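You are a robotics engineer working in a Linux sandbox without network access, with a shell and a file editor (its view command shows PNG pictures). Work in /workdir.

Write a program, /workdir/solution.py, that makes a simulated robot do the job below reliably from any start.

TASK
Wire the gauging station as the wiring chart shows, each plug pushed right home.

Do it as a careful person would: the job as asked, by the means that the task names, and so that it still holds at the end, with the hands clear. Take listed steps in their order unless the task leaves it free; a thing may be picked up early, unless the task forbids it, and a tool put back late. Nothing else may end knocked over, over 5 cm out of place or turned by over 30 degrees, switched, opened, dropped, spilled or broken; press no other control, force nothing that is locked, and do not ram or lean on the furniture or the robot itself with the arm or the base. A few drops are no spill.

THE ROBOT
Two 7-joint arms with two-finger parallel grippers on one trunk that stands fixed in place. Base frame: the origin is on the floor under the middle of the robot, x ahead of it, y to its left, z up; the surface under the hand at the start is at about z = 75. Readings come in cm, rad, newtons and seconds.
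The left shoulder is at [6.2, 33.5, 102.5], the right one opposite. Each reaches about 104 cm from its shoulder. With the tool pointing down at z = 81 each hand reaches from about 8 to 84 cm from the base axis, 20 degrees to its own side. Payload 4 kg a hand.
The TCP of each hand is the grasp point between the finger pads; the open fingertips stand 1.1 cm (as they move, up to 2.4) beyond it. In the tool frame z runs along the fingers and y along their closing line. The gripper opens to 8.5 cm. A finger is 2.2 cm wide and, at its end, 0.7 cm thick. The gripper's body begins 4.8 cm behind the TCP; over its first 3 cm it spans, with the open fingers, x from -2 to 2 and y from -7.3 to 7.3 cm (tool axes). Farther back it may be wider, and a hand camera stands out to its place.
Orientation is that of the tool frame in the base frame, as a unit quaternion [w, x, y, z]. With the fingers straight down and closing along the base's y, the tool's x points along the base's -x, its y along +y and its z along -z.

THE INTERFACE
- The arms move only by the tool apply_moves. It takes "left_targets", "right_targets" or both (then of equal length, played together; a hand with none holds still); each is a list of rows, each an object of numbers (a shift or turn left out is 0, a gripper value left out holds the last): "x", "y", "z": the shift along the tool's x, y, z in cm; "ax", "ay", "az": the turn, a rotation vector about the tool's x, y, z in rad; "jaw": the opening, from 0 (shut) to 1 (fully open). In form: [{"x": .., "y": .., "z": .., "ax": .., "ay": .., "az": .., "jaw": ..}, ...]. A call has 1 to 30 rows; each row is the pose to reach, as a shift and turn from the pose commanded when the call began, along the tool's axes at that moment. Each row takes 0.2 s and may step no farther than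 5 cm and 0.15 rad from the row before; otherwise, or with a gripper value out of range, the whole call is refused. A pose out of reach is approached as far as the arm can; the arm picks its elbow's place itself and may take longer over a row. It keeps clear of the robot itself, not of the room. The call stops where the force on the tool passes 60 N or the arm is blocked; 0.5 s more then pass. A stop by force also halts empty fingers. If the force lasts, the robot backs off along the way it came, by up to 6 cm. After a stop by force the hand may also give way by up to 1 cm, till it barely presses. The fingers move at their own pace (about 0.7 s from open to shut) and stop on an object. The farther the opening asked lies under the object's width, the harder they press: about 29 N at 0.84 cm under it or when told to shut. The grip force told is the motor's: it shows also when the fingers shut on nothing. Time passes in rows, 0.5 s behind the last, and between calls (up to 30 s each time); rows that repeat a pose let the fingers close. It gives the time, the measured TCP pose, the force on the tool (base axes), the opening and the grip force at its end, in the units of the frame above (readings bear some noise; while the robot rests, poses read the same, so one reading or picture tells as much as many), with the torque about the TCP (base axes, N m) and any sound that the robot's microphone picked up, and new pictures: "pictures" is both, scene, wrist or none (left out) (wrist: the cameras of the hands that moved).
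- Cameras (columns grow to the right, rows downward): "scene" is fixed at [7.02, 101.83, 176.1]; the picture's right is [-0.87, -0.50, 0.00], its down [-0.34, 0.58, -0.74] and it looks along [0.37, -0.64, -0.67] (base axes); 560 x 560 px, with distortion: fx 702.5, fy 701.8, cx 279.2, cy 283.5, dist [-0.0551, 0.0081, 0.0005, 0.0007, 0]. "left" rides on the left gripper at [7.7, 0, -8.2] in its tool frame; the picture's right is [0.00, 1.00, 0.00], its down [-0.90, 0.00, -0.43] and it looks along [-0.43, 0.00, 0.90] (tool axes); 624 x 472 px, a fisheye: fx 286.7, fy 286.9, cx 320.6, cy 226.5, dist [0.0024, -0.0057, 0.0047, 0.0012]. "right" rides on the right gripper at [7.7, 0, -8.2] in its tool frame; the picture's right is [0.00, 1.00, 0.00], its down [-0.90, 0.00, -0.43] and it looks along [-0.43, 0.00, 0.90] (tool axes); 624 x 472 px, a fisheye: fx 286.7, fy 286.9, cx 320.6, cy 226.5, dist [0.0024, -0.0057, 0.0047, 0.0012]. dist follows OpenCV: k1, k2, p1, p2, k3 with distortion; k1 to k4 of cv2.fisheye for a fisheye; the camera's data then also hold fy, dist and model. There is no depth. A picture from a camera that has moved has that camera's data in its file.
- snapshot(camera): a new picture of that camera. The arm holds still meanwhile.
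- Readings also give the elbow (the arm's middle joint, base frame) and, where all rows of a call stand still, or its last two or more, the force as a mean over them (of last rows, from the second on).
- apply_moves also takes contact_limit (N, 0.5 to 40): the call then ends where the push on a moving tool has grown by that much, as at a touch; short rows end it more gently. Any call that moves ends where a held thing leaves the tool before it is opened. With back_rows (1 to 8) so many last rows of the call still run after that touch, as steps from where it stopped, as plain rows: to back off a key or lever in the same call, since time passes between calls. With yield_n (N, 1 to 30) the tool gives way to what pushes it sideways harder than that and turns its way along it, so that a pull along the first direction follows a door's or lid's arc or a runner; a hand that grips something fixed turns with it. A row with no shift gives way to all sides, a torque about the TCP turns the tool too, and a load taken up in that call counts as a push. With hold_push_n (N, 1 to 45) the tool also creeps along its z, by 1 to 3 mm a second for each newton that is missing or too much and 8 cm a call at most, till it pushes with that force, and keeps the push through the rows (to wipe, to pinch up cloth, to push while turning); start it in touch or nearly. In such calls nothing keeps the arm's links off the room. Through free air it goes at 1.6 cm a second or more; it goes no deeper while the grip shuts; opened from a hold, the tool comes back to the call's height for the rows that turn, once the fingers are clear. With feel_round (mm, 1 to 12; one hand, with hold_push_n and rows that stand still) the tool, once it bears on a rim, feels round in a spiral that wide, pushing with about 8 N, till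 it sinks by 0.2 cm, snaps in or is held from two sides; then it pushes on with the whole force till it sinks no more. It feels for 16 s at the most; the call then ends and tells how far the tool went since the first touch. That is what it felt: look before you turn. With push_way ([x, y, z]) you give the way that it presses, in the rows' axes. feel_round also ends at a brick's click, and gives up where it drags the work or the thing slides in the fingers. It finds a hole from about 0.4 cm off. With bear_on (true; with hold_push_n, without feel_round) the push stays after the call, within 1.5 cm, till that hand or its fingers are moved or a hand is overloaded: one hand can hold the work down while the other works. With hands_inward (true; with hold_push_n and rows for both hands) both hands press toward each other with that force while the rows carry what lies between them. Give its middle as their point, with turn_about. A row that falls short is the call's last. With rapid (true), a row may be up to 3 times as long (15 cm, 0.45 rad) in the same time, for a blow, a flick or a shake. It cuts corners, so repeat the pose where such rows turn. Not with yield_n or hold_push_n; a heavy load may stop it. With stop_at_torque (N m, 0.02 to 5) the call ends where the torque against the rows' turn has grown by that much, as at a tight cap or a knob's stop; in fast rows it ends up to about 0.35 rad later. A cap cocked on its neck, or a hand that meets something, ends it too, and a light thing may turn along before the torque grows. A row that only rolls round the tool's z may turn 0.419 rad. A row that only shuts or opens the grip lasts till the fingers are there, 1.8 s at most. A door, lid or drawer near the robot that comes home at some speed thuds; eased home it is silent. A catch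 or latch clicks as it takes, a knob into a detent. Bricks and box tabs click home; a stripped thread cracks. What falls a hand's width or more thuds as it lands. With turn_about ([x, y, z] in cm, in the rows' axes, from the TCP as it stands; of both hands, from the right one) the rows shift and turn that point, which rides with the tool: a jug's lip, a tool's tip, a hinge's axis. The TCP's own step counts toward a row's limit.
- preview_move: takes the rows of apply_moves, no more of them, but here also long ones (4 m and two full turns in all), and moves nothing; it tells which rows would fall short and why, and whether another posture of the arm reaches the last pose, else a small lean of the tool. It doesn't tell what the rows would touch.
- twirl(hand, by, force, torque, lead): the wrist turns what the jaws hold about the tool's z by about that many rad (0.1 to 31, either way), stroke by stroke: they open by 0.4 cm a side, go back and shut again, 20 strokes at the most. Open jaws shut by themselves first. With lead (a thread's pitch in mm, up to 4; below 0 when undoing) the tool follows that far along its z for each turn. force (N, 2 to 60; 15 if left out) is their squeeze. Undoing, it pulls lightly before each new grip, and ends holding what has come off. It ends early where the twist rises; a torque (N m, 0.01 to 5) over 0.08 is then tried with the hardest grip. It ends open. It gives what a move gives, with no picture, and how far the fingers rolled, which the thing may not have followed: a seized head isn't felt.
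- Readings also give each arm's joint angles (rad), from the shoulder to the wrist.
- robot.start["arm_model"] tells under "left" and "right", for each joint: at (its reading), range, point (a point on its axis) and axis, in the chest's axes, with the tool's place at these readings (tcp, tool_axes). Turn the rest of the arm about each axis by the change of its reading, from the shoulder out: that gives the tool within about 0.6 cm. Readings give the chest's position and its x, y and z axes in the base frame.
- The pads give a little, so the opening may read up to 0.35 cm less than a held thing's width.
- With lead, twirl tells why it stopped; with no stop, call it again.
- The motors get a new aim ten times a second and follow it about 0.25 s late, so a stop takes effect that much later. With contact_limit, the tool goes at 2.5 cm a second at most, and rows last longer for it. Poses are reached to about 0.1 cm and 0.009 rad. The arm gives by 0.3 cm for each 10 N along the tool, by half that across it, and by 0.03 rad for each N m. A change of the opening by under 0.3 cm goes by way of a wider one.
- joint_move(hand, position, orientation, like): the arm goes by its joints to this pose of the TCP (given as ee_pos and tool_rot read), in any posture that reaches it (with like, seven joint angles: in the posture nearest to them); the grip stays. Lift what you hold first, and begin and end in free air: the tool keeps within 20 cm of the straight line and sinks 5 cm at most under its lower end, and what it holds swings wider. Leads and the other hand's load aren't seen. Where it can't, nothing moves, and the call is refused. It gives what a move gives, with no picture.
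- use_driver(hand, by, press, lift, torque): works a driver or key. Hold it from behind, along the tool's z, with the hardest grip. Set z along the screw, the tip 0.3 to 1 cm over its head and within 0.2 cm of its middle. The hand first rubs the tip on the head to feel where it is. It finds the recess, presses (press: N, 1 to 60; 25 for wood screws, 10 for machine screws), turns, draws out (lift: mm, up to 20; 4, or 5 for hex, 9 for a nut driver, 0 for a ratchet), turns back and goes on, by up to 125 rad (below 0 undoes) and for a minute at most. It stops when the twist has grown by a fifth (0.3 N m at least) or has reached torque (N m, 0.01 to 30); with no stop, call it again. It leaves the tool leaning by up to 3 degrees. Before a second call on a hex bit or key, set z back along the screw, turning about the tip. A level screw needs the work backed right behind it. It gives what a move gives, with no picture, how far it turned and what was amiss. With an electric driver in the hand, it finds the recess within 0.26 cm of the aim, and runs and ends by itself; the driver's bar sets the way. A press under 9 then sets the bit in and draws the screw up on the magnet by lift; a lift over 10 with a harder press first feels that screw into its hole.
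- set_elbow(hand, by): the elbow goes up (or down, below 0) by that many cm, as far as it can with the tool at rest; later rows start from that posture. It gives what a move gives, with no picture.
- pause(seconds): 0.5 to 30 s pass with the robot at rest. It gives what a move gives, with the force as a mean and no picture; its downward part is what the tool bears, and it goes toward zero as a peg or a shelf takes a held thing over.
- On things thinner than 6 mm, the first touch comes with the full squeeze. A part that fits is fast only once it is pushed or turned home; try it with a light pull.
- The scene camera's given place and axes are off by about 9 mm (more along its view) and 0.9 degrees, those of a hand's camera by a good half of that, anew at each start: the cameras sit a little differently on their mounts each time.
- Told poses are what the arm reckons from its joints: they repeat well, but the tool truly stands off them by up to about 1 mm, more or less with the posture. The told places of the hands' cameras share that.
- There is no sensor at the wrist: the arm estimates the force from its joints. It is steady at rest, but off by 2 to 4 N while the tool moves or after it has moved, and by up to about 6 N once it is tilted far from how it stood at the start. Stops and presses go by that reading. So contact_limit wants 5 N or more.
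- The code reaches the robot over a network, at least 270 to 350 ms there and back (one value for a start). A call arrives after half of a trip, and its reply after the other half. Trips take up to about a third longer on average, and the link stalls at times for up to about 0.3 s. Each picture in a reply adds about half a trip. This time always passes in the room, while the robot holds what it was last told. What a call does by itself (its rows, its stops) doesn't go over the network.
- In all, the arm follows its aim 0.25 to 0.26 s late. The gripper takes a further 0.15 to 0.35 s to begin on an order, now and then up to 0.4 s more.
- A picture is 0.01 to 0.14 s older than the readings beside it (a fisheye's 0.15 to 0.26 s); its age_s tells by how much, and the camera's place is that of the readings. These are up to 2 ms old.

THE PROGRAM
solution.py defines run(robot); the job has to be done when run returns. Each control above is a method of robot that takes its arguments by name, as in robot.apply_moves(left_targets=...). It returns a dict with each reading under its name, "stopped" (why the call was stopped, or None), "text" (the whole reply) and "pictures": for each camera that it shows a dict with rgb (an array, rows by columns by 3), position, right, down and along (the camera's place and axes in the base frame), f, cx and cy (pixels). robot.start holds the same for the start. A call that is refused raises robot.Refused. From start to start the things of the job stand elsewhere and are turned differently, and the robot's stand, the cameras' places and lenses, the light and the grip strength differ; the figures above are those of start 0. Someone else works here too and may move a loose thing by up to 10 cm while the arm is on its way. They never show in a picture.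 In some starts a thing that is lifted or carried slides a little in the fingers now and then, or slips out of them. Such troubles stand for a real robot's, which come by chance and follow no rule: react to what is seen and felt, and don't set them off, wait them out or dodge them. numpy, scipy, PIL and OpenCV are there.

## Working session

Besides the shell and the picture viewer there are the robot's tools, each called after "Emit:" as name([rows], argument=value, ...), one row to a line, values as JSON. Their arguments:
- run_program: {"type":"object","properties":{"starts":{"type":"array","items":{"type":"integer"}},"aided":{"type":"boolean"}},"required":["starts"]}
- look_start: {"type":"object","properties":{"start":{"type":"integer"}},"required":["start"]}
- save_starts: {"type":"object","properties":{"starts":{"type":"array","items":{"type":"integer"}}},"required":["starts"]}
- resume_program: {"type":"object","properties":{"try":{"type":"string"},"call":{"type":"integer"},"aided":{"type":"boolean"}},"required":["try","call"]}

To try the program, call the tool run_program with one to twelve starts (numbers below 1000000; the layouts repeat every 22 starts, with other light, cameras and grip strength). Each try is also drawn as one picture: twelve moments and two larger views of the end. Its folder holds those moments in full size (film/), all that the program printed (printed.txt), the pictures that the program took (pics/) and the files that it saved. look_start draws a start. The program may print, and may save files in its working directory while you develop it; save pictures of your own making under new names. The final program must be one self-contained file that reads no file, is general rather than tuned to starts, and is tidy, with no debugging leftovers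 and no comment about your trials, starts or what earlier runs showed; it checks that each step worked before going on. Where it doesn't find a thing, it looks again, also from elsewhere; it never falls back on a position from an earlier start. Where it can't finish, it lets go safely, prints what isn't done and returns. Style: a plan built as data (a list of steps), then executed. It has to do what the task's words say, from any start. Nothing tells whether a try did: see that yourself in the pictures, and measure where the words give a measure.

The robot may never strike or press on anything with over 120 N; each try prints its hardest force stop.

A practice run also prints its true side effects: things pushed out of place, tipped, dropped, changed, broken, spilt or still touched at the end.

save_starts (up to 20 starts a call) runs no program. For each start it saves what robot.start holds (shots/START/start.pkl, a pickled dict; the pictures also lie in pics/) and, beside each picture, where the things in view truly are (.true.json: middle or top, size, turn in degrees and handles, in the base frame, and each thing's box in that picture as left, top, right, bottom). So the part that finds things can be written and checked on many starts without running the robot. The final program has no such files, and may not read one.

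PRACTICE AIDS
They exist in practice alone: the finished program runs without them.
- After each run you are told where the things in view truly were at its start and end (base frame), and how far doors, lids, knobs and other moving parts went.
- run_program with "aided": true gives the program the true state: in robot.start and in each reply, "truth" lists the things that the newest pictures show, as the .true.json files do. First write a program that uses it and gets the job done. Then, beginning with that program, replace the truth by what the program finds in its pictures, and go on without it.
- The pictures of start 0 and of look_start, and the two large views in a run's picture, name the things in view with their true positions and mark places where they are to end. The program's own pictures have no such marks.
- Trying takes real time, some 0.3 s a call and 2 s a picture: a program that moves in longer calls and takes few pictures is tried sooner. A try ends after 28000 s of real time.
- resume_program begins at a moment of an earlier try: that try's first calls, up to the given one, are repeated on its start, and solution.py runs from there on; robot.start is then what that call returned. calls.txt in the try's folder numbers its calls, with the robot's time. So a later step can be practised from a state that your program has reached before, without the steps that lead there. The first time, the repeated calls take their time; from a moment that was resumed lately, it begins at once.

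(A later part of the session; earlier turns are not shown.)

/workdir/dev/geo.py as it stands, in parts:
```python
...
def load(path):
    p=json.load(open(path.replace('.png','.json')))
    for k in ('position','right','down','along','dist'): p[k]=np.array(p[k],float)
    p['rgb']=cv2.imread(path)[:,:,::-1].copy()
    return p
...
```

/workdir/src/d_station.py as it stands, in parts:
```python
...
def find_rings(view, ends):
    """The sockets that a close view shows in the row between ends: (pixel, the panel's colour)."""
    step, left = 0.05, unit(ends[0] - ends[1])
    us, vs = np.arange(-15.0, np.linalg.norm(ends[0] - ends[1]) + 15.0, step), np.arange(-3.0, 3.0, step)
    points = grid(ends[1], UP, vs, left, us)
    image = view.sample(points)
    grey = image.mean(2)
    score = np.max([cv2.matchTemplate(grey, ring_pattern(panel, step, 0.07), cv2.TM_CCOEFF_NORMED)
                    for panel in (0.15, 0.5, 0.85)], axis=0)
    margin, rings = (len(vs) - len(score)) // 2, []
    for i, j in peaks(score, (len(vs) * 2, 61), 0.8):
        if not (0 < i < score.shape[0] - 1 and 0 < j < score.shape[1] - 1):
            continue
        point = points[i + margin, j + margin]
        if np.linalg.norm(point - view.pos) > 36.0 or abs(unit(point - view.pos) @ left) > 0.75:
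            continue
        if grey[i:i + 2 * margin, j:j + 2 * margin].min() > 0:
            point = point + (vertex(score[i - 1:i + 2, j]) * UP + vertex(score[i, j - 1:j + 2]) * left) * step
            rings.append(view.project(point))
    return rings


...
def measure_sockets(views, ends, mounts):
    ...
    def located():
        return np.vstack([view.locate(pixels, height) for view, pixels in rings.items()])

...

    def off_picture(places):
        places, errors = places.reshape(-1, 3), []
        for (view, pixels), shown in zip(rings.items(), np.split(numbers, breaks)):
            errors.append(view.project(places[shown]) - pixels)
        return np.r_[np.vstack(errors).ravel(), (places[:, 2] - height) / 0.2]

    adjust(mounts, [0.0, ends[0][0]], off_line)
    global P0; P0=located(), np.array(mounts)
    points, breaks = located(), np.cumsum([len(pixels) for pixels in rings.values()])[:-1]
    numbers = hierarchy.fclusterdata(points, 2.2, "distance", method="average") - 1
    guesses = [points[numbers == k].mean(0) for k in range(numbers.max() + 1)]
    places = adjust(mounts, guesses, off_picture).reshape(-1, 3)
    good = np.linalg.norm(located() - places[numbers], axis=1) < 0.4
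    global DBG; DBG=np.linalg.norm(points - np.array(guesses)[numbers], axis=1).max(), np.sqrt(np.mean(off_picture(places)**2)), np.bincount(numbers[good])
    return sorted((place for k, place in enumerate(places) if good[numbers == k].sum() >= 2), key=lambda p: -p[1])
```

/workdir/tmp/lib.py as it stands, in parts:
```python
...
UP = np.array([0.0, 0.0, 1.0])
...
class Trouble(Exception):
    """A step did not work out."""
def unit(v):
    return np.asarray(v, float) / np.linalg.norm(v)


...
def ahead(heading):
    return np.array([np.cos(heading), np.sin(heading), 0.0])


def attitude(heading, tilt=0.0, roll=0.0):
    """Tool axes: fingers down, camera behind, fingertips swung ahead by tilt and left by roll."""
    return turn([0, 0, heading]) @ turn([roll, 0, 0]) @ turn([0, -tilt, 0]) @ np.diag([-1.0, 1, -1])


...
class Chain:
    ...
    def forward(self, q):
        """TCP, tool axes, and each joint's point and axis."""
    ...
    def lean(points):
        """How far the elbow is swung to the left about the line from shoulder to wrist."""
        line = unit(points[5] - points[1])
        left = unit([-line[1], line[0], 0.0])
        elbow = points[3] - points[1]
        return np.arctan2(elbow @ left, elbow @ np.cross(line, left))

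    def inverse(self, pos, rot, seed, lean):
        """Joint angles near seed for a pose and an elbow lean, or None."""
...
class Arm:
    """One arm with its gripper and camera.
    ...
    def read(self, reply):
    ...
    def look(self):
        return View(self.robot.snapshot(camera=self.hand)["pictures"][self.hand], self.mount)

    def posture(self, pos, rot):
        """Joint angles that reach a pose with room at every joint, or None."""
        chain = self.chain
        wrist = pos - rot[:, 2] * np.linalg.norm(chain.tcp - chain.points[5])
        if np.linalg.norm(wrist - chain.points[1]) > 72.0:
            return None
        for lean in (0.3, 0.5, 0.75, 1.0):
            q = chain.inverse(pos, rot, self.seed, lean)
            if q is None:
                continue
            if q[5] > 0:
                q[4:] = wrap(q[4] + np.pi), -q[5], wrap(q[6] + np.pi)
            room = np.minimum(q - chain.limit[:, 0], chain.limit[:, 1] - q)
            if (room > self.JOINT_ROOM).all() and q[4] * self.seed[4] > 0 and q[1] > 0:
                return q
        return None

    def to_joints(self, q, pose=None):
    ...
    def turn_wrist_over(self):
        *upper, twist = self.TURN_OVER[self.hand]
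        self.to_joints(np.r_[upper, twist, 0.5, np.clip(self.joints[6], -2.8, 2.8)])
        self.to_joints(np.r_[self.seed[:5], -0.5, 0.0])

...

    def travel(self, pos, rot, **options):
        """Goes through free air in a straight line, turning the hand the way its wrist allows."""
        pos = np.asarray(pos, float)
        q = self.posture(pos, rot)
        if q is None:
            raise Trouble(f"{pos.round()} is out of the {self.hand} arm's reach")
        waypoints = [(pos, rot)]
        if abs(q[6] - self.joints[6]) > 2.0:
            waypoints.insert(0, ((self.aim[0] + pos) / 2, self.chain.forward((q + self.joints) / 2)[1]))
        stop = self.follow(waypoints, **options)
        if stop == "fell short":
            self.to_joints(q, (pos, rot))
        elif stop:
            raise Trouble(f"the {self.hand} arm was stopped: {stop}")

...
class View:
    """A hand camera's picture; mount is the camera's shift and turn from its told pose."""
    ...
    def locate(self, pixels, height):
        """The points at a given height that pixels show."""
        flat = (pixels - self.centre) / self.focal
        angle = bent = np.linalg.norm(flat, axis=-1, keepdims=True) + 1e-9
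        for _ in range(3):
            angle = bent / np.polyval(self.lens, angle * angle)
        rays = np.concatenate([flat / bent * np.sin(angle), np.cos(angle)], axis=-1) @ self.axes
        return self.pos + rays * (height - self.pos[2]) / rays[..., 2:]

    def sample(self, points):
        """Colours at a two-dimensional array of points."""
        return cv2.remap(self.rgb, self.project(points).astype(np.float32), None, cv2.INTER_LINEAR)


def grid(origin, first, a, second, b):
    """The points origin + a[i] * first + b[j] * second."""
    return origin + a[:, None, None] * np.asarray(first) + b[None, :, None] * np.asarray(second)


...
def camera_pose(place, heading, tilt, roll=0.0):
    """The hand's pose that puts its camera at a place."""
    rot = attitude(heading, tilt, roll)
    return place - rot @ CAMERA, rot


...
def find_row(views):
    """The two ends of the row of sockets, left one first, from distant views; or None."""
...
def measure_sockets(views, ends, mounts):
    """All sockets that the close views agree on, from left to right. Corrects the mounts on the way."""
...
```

View /workdir/tmp/a.png

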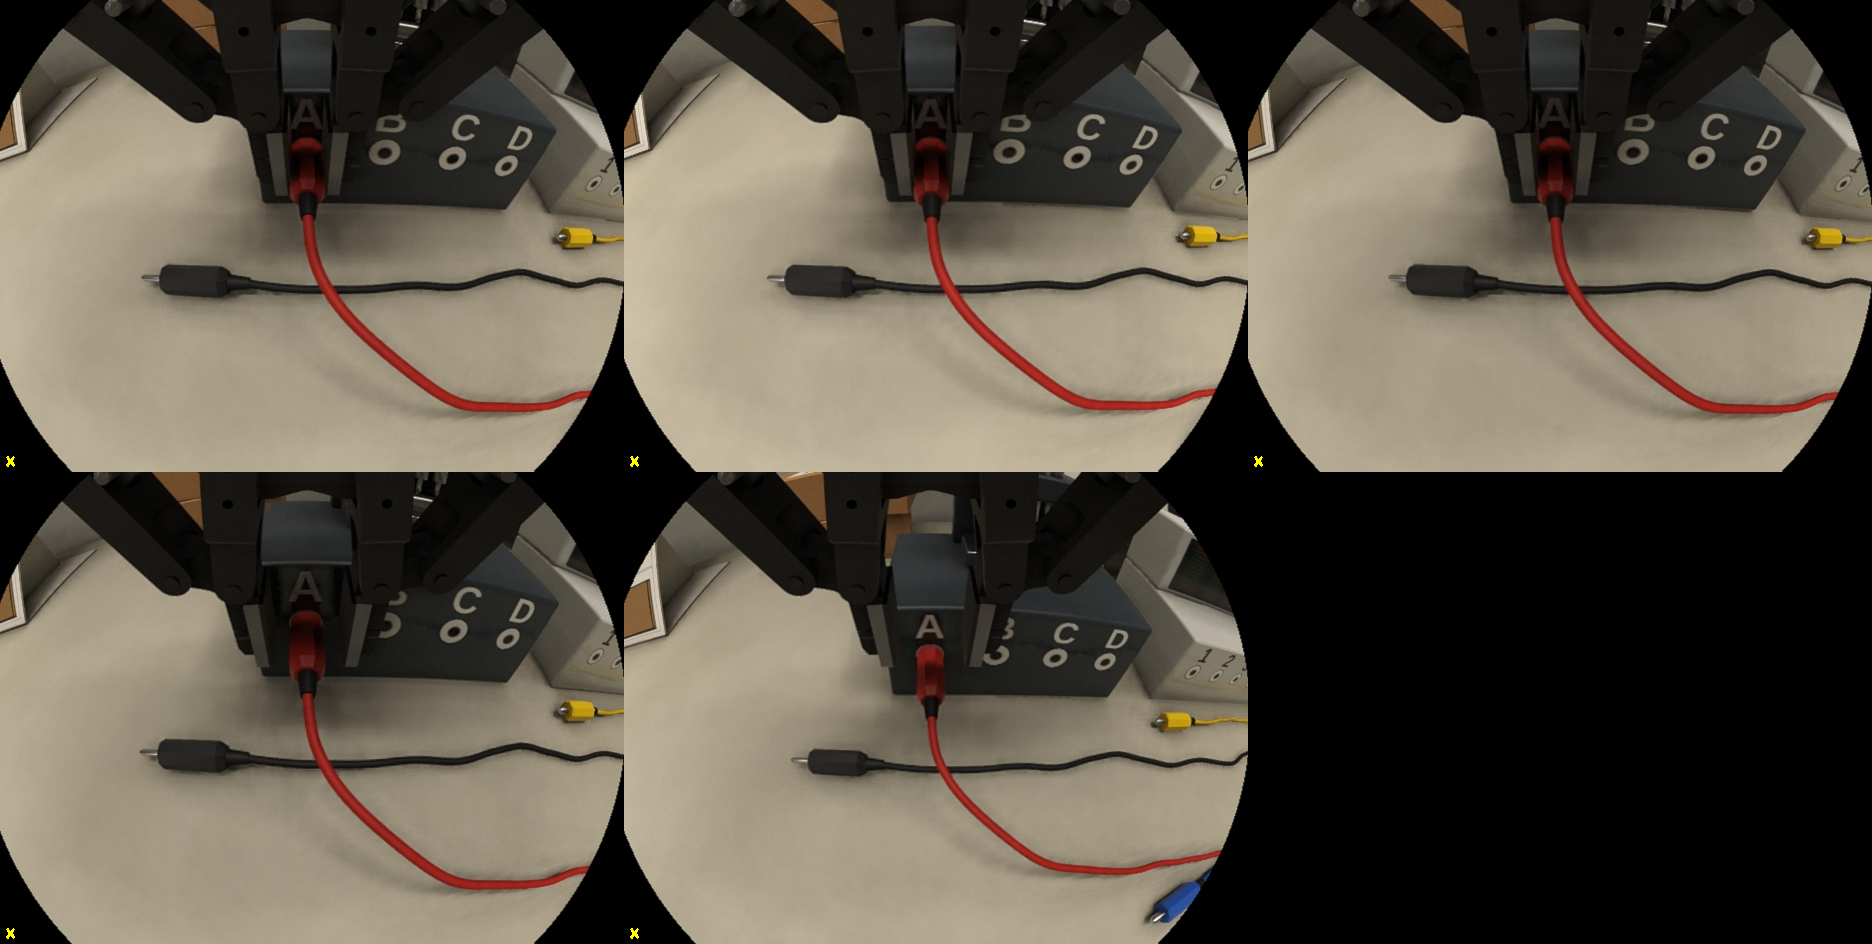

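```bash
cd /workdir && cat > tmp/t3.py <<'EOF'
import sys,pickle,time,json,glob
exec(open('tmp/lib.py').read())
np.set_printoptions(precision=2,suppress=True,linewidth=200)
ims=[]
for st in (3,7,9,18):
    L=pickle.load(open(f'runs/009_start{st}/log.pkl','rb'))
    M={'left':np.zeros(6),'right':np.zeros(6)}
    V=[View(p,M[p['hand']]) for p in L]
    ends=find_row(V[:2])
    S=np.array(measure_sockets(V[2:14],ends,list(M.values())))
    T={}
    for f in glob.glob(f'shots/{st}/pics/*.true.json'):
        for t in json.load(open(f))['things']:
            if 'plug' in t['name']: T[tuple(t['centre'])]=t['name']
    row=[]
    for c,n in sorted(T.items(),key=lambda a:a[1]):
        v=min(V[15:17],key=lambda v:np.linalg.norm(v.pos-c))
        t=np.arange(-4,4,0.05)
        im=v.sample(grid(np.array(c),[-1,0,0],t[40:-40],[0,-1,0],t))
        bg=np.median(im.reshape(-1,3),0)
        r=np.log((im[34:46,65:95].reshape(-1,3).mean(0)+3)/(bg+3))
        print(st,n,bg,r,r.mean(),r-r.mean())
        row.append(im)
    while len(row)<10: row.append(row[0]*0)
    ims.append(np.hstack(row[:10]))
cv2.imwrite('tmp/a.png',np.vstack(ims)[:,:,::-1])
EOF
python tmp/t3.py | sort -k2,2 -s
```

```text
3 black plug [151.57 143.9  130.15] [-1.25 -1.23 -1.13] -1.2044234 [-0.05 -0.03  0.08]
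3 black plug [136.12 152.75 147.23] [-1.18 -1.13 -1.01] -1.1066285 [-0.07 -0.02  0.09]
7 black plug [160.25 138.44 107.46] [-1.04 -1.05 -0.96] -1.0167991 [-0.03 -0.03  0.06]
7 black plug [133.88 126.57 102.  ] [-1.35 -1.35 -1.26] -1.318201 [-0.03 -0.03  0.06]
9 black plug [159.16 155.41 145.22] [-1.15 -1.14 -1.05] -1.1141444 [-0.04 -0.03  0.07]
9 black plug [131.39 132.24 129.94] [-1.03 -1.02 -1.01] -1.0232191 [-0.01 -0.    0.01]
18 black plug [172.37 164.33 143.85] [-1.26 -1.26 -1.15] -1.2247026 [-0.04 -0.03  0.07]
18 black plug [160.42 150.37 125.61] [-0.99 -0.96 -0.82] -0.924256 [-0.06 -0.04  0.1 ]
3 blue plug [144.42 137.28 127.3 ] [-0.88 -0.48  0.16] -0.4015924 [-0.48 -0.08  0.56]
3 blue plug [131.7  148.31 149.3 ] [-0.96 -0.52  0.14] -0.44634965 [-0.51 -0.07  0.58]
7 blue plug [156.53 135.65 112.62] [-1.16 -0.61  0.1 ] -0.5547467 [-0.6  -0.05  0.65]
7 blue plug [119.19 112.73  96.22] [-1.07 -0.55  0.18] -0.47883835 [-0.59 -0.07  0.66]
9 blue plug [135.61 133.15 129.08] [-1.27 -0.6   0.15] -0.56983954 [-0.7  -0.03  0.72]
9 blue plug [107.51 106.64  99.86] [-1.11 -0.57  0.18] -0.50087136 [-0.61 -0.07  0.68]
18 blue plug [137.94 131.51 121.41] [-1.09 -0.49  0.22] -0.45435703 [-0.64 -0.03  0.67]
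18 blue plug [128.36 120.86 104.44] [-1.13 -0.59  0.19] -0.51106054 [-0.62 -0.08  0.7 ]
3 green plug [150.06 142.83 128.4 ] [-0.81 -0.11 -0.54] -0.48831046 [-0.32  0.38 -0.06]
3 green plug [113.84 128.31 121.61] [-0.9  -0.09 -0.57] -0.52107364 [-0.38  0.43 -0.04]
7 green plug [165.12 142.69 110.92] [-0.85 -0.14 -0.6 ] -0.5297286 [-0.32  0.39 -0.07]
7 green plug [109.28 103.41  81.44] [-0.85 -0.07 -0.54] -0.48803028 [-0.37  0.42 -0.06]
9 green plug [146.13 143.14 132.47] [-0.69 -0.04 -0.42] -0.38294372 [-0.31  0.35 -0.04]
9 green plug [152.35 154.16 138.08] [-0.67 -0.03 -0.4 ] -0.36602363 [-0.3   0.34 -0.04]
18 green plug [161.71 154.96 135.59] [-0.84 -0.13 -0.56] -0.50612503 [-0.33  0.38 -0.05]
18 green plug [163.28 155.93 134.32] [-0.69 -0.03 -0.42] -0.37894836 [-0.31  0.35 -0.04]
3 red plug [158.4  145.51 131.75] [ 0.08 -0.82 -0.79] -0.5106676 [ 0.59 -0.31 -0.28]
3 red plug [142.2  146.72 150.08] [ 0.2  -0.62 -0.63] -0.3496345 [ 0.55 -0.27 -0.28]
7 red plug [170.72 142.63 110.49] [ 0.06 -0.8  -0.79] -0.50975245 [ 0.57 -0.29 -0.28]
7 red plug [130.93 117.03  93.85] [ 0.18 -0.47 -0.4 ] -0.23133135 [ 0.41 -0.24 -0.17]
9 red plug [148.95 142.16 131.72] [ 0.1  -0.76 -0.72] -0.461257 [ 0.56 -0.3  -0.26]
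9 red plug [164.66 157.69 142.48] [ 0.13 -0.71 -0.66] -0.4111302 [ 0.54 -0.29 -0.25]
18 red plug [173.53 160.94 141.16] [ 0.07 -0.85 -0.84] -0.540198 [ 0.61 -0.31 -0.3 ]
18 red plug [163.34 150.88 130.56] [ 0.11 -0.66 -0.62] -0.3881894 [ 0.5  -0.27 -0.24]
3 white plug [137.31 127.93 115.02] [0.34 0.38 0.45] 0.39185634 [-0.05 -0.01  0.06]
3 white plug [107.47 119.91 112.39] [0.35 0.37 0.44] 0.3855512 [-0.04 -0.02  0.06]
7 white plug [169.38 145.86 113.16] [0.28 0.31 0.4 ] 0.33033738 [-0.05 -0.02  0.07]
7 white plug [113.55 106.13  84.2 ] [0.26 0.27 0.35] 0.29565984 [-0.04 -0.02  0.06]
9 white plug [136.37 130.69 121.07] [0.34 0.38 0.43] 0.38450626 [-0.04 -0.01  0.05]
9 white plug [136.56 135.45 122.71] [0.36 0.37 0.42] 0.38293007 [-0.03 -0.01  0.04]
18 white plug [156.84 149.64 131.24] [0.3  0.31 0.38] 0.32894346 [-0.03 -0.02  0.05]
18 white plug [143.1  135.13 116.55] [0.32 0.34 0.4 ] 0.35475445 [-0.03 -0.02  0.05][ WARN:0@11.685] global loadsave.cpp:1063 imwrite_ Unsupported depth image for selected encoder is fallbacked to CV_8U.
```

View /workdir/tmp/a.png

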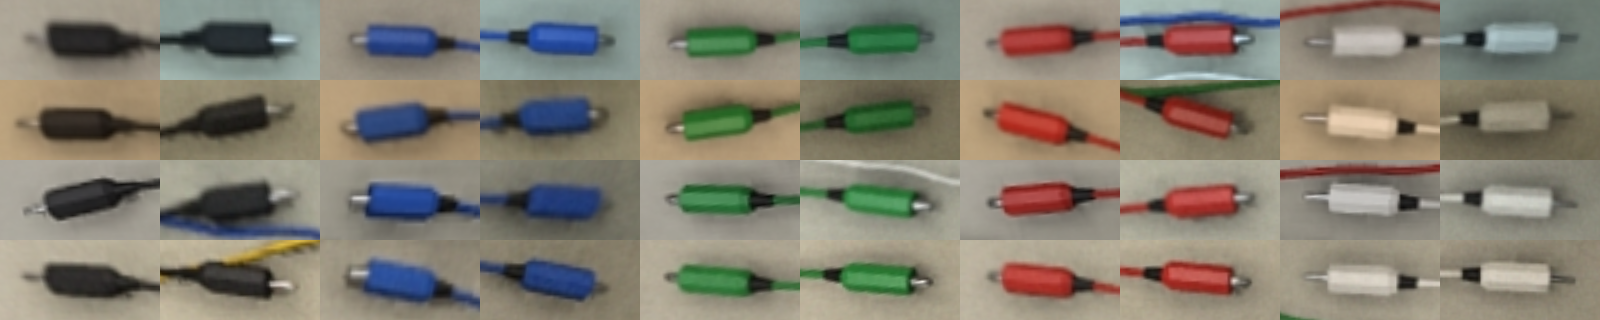

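```bash
cd /workdir && python - <<'EOF'
s=open('src/b_arm.py').read()
a=s.index('    def travel'); 
s=s[:a]+'''    def travel(self, pos, rot):
        """Goes through free air by the joints, in pieces that stay near the straight line."""
        pos = np.asarray(pos, float)
        goal = self.posture(pos, rot)
        if goal is None:
            raise Trouble(f"{pos.round()} is out of the {self.hand} arm's reach")
        for share in (0.5, 0.5, 0.5):
            middle, straight = (self.joints + goal) / 2, (self.pos + pos) / 2
            tcp, tool, points, _ = self.chain.forward(middle)
            if np.linalg.norm(tcp - straight) < 4.0 and tcp[2] > min(self.pos[2], pos[2]) - 1.0:
                break
            middle = self.chain.inverse(straight, tool, middle, self.chain.lean(points))
            if middle is None or not self.has_room(middle):
                break
            self.to_joints(middle)
        self.to_joints(goal, (pos, rot))

    def go_home(self):
        home = np.array(self.HOME[self.hand])
        if np.linalg.norm(self.pos - home) > 2.0:
            self.travel(home, attitude(0.0, 0.1))


'''
s=s.replace("for share in (0.5, 0.5, 0.5):","for _ in range(3):")
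s=s.replace('''            room = np.minimum(q - chain.limit[:, 0], chain.limit[:, 1] - q)
            if (room > self.JOINT_ROOM).all() and q[4] * self.seed[4] > 0 and q[1] > 0:
                return q
        return None
''','''            if self.has_room(q) and q[4] * self.seed[4] > 0 and q[1] > 0 and q[5] < -0.3:
                return q
        return None

    def has_room(self, q):
        return (np.minimum(q - self.chain.limit[:, 0], self.chain.limit[:, 1] - q) > self.JOINT_ROOM).all()
''')
open('src/b_arm.py','w').write(s)
s=open('src/d_station.py').read()
s=s.replace("    global P0; P0=located(), np.array(mounts)\n","")
s='\n'.join(l for l in s.split('\n') if 'global DBG' not in l)
s=s.replace('"""The sockets that a close view shows in the row between ends: (pixel, the panel\'s colour)."""','"""The pixels of the sockets that a close view shows in the row between ends."""')
open('src/d_station.py','w').write(s)
EOF
cat > tmp/run1.py <<'EOF'
def run(robot):
    arms={h:Arm(robot,h) for h in ('left','right')}
    L,R=arms['left'],arms['right']
    views=[]
    for a,y in ((L,27),(R,-22)):
        a.turn_wrist_over()
        a.travel(*camera_pose(np.array([35,y,112.]),0,0.35)); views.append(a.look())
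    ends=find_row(views); print(ends)
    left=unit(ends[0]-ends[1]); face=np.arctan2(-left[0],left[1]); n=np.linalg.norm(ends[0]-ends[1])
    views=[]
    for a,o in ((L,R),(R,L)):
        o.go_home()
        for f,az,el,roll in ((0.2,-0.55,0.72,0),(0.05,0,0.9,0),(0.2,0,0.8,-0.3),(0.42,0,0.75,0.3),(0.3,0.55,0.72,0)):
            if a is R: f,az,roll=1-f,-az,-roll
            t=ends[0]-left*n*f; h=face+az
            ray=ahead(h)*np.cos(el)-UP*np.sin(el)
            try: a.travel(*camera_pose(t-24*ray,h,np.pi/2-el-0.4,roll))
            except Trouble as e: print(e); continue
            views.append(a.look())
    S=np.array(measure_sockets(views,ends,[L.mount,R.mount])); print(S.T); print(L.mount,R.mount)
    A=S[0]
    R.go_home()
    L.travel(*camera_pose(A-left*28-ahead(face)*12+UP*38,face,0.95)); L.look()
    for a,u in ((L,7),(R,59)):
        a.travel(*camera_pose(A-left*u-ahead(face)*27+UP*30,face,0.05)); a.look()
EOF
cat src/[a-d]_*.py > tmp/lib.py; cat tmp/lib.py tmp/run1.py dev/wrap.py > solution.py
cat > tmp/t4.py <<'EOF'
import sys,pickle,time
exec(open('tmp/lib.py').read())
np.set_printoptions(precision=2,suppress=True,linewidth=200)
class Rb: start=pickle.load(open('shots/3/start.pkl','rb'))
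L,R=Arm(Rb,'left'),Arm(Rb,'right')
for fx in (61.5,71.5):
  for A in (20,40):
    for a in (L,R):
        out=[]
        for f,az,el,roll in ((0.2,-0.55,0.72,0),(0.05,0,0.9,0),(0.2,0,0.8,-0.3),(0.42,0,0.75,0.3),(0.3,0.55,0.72,0)):
            if a is R: f,az,roll=1-f,-az,-roll
            t=np.array([fx,A-62*f,79]); h=az
            ray=ahead(h)*np.cos(el)-UP*np.sin(el)
            p=camera_pose(t-24*ray,h,np.pi/2-el-0.4,roll); q=a.posture(*p)
            out.append(None if q is None else q[4:])
        print(fx,A,a.hand,out)
    print(L.posture(*camera_pose(np.array([fx-12,A-28,117]),0,0.95)), L.posture(*camera_pose(np.array([fx-27,A-7,109]),0,0.05)), R.posture(*camera_pose(np.array([fx-27,A-59,109]),0,0.05)))
EOF
python tmp/t4.py
```

```text
61.5 20 left [array([-2.58, -0.4 , -0.33]), array([-2.59, -0.79, -0.81]), array([-2.63, -0.42, -0.98]), array([-2.3 , -1.26, -1.25]), array([-2.35, -1.19, -1.81])]
61.5 20 right [array([ 2.12, -0.74,  1.6 ]), array([ 2.62, -0.73,  0.6 ]), array([ 2.11, -0.74,  0.91]), array([ 2.68, -0.66,  0.02]), array([ 2.55, -0.69, -0.42])]
[ 0.67  0.52 -0.5   1.19 -1.97 -1.16 -1.38] [-0.04  0.35 -0.76  1.65 -2.85 -1.21 -0.79] [ 0.75  0.24  1.14  1.83  2.88 -1.17  0.47]
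61.5 40 left [array([-2.65, -0.45,  0.19]), array([-2.72, -0.69, -0.28]), array([-2.67, -0.44, -0.51]), array([-2.15, -0.97, -1.28]), array([-2.21, -0.91, -1.78])]
61.5 40 right [array([ 2.24, -0.53,  1.03]), array([ 2.81, -0.72, -0.  ]), array([ 2.24, -0.55,  0.32]), array([ 2.87, -1.02, -0.5 ]), array([ 2.78, -0.99, -1.  ])]
[-0.19  0.26 -1.02  1.66 -1.97 -0.87 -1.32] [-0.82  0.27 -1.02  1.8  -2.88 -1.16 -0.28] [ 1.15  0.28  0.99  1.77  2.9  -1.18 -0.1 ]
71.5 20 left [array([-2.79, -0.54, -0.03]), array([-2.67, -0.92, -0.61]), array([-2.84, -0.55, -0.67]), array([-2.33, -1.32, -0.99]), array([-2.39, -1.26, -1.56])]
71.5 20 right [array([ 2.24, -0.8 ,  1.37]), array([ 2.69, -0.87,  0.45]), array([ 2.22, -0.81,  0.7 ]), array([ 2.68, -0.77,  0.02]), array([ 2.92, -0.73, -0.72])]
[ 0.64  0.68 -0.39  0.89 -2.06 -1.09 -1.14] [ 0.11  0.52 -0.52  1.35 -2.85 -1.3  -0.64] [ 0.31  0.42  0.67  1.52  2.86 -1.25  0.39]
71.5 40 left [array([-2.74, -0.59,  0.31]), array([-2.78, -0.84, -0.2 ]), array([-2.78, -0.58, -0.36]), array([-2.21, -1.  , -1.04]), array([-2.29, -0.95, -1.54])]
71.5 40 right [array([ 2.37, -0.65,  0.89]), array([ 2.83, -0.87, -0.02]), array([ 2.36, -0.67,  0.2 ]), array([ 2.85, -1.14, -0.46]), array([ 2.77, -1.12, -0.97])]
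[ 0.07  0.4  -0.64  1.41 -2.07 -0.79 -1.12] [-0.41  0.44 -0.61  1.5  -2.87 -1.24 -0.24] [ 0.7   0.45  0.62  1.46  2.88 -1.27 -0.06]
```

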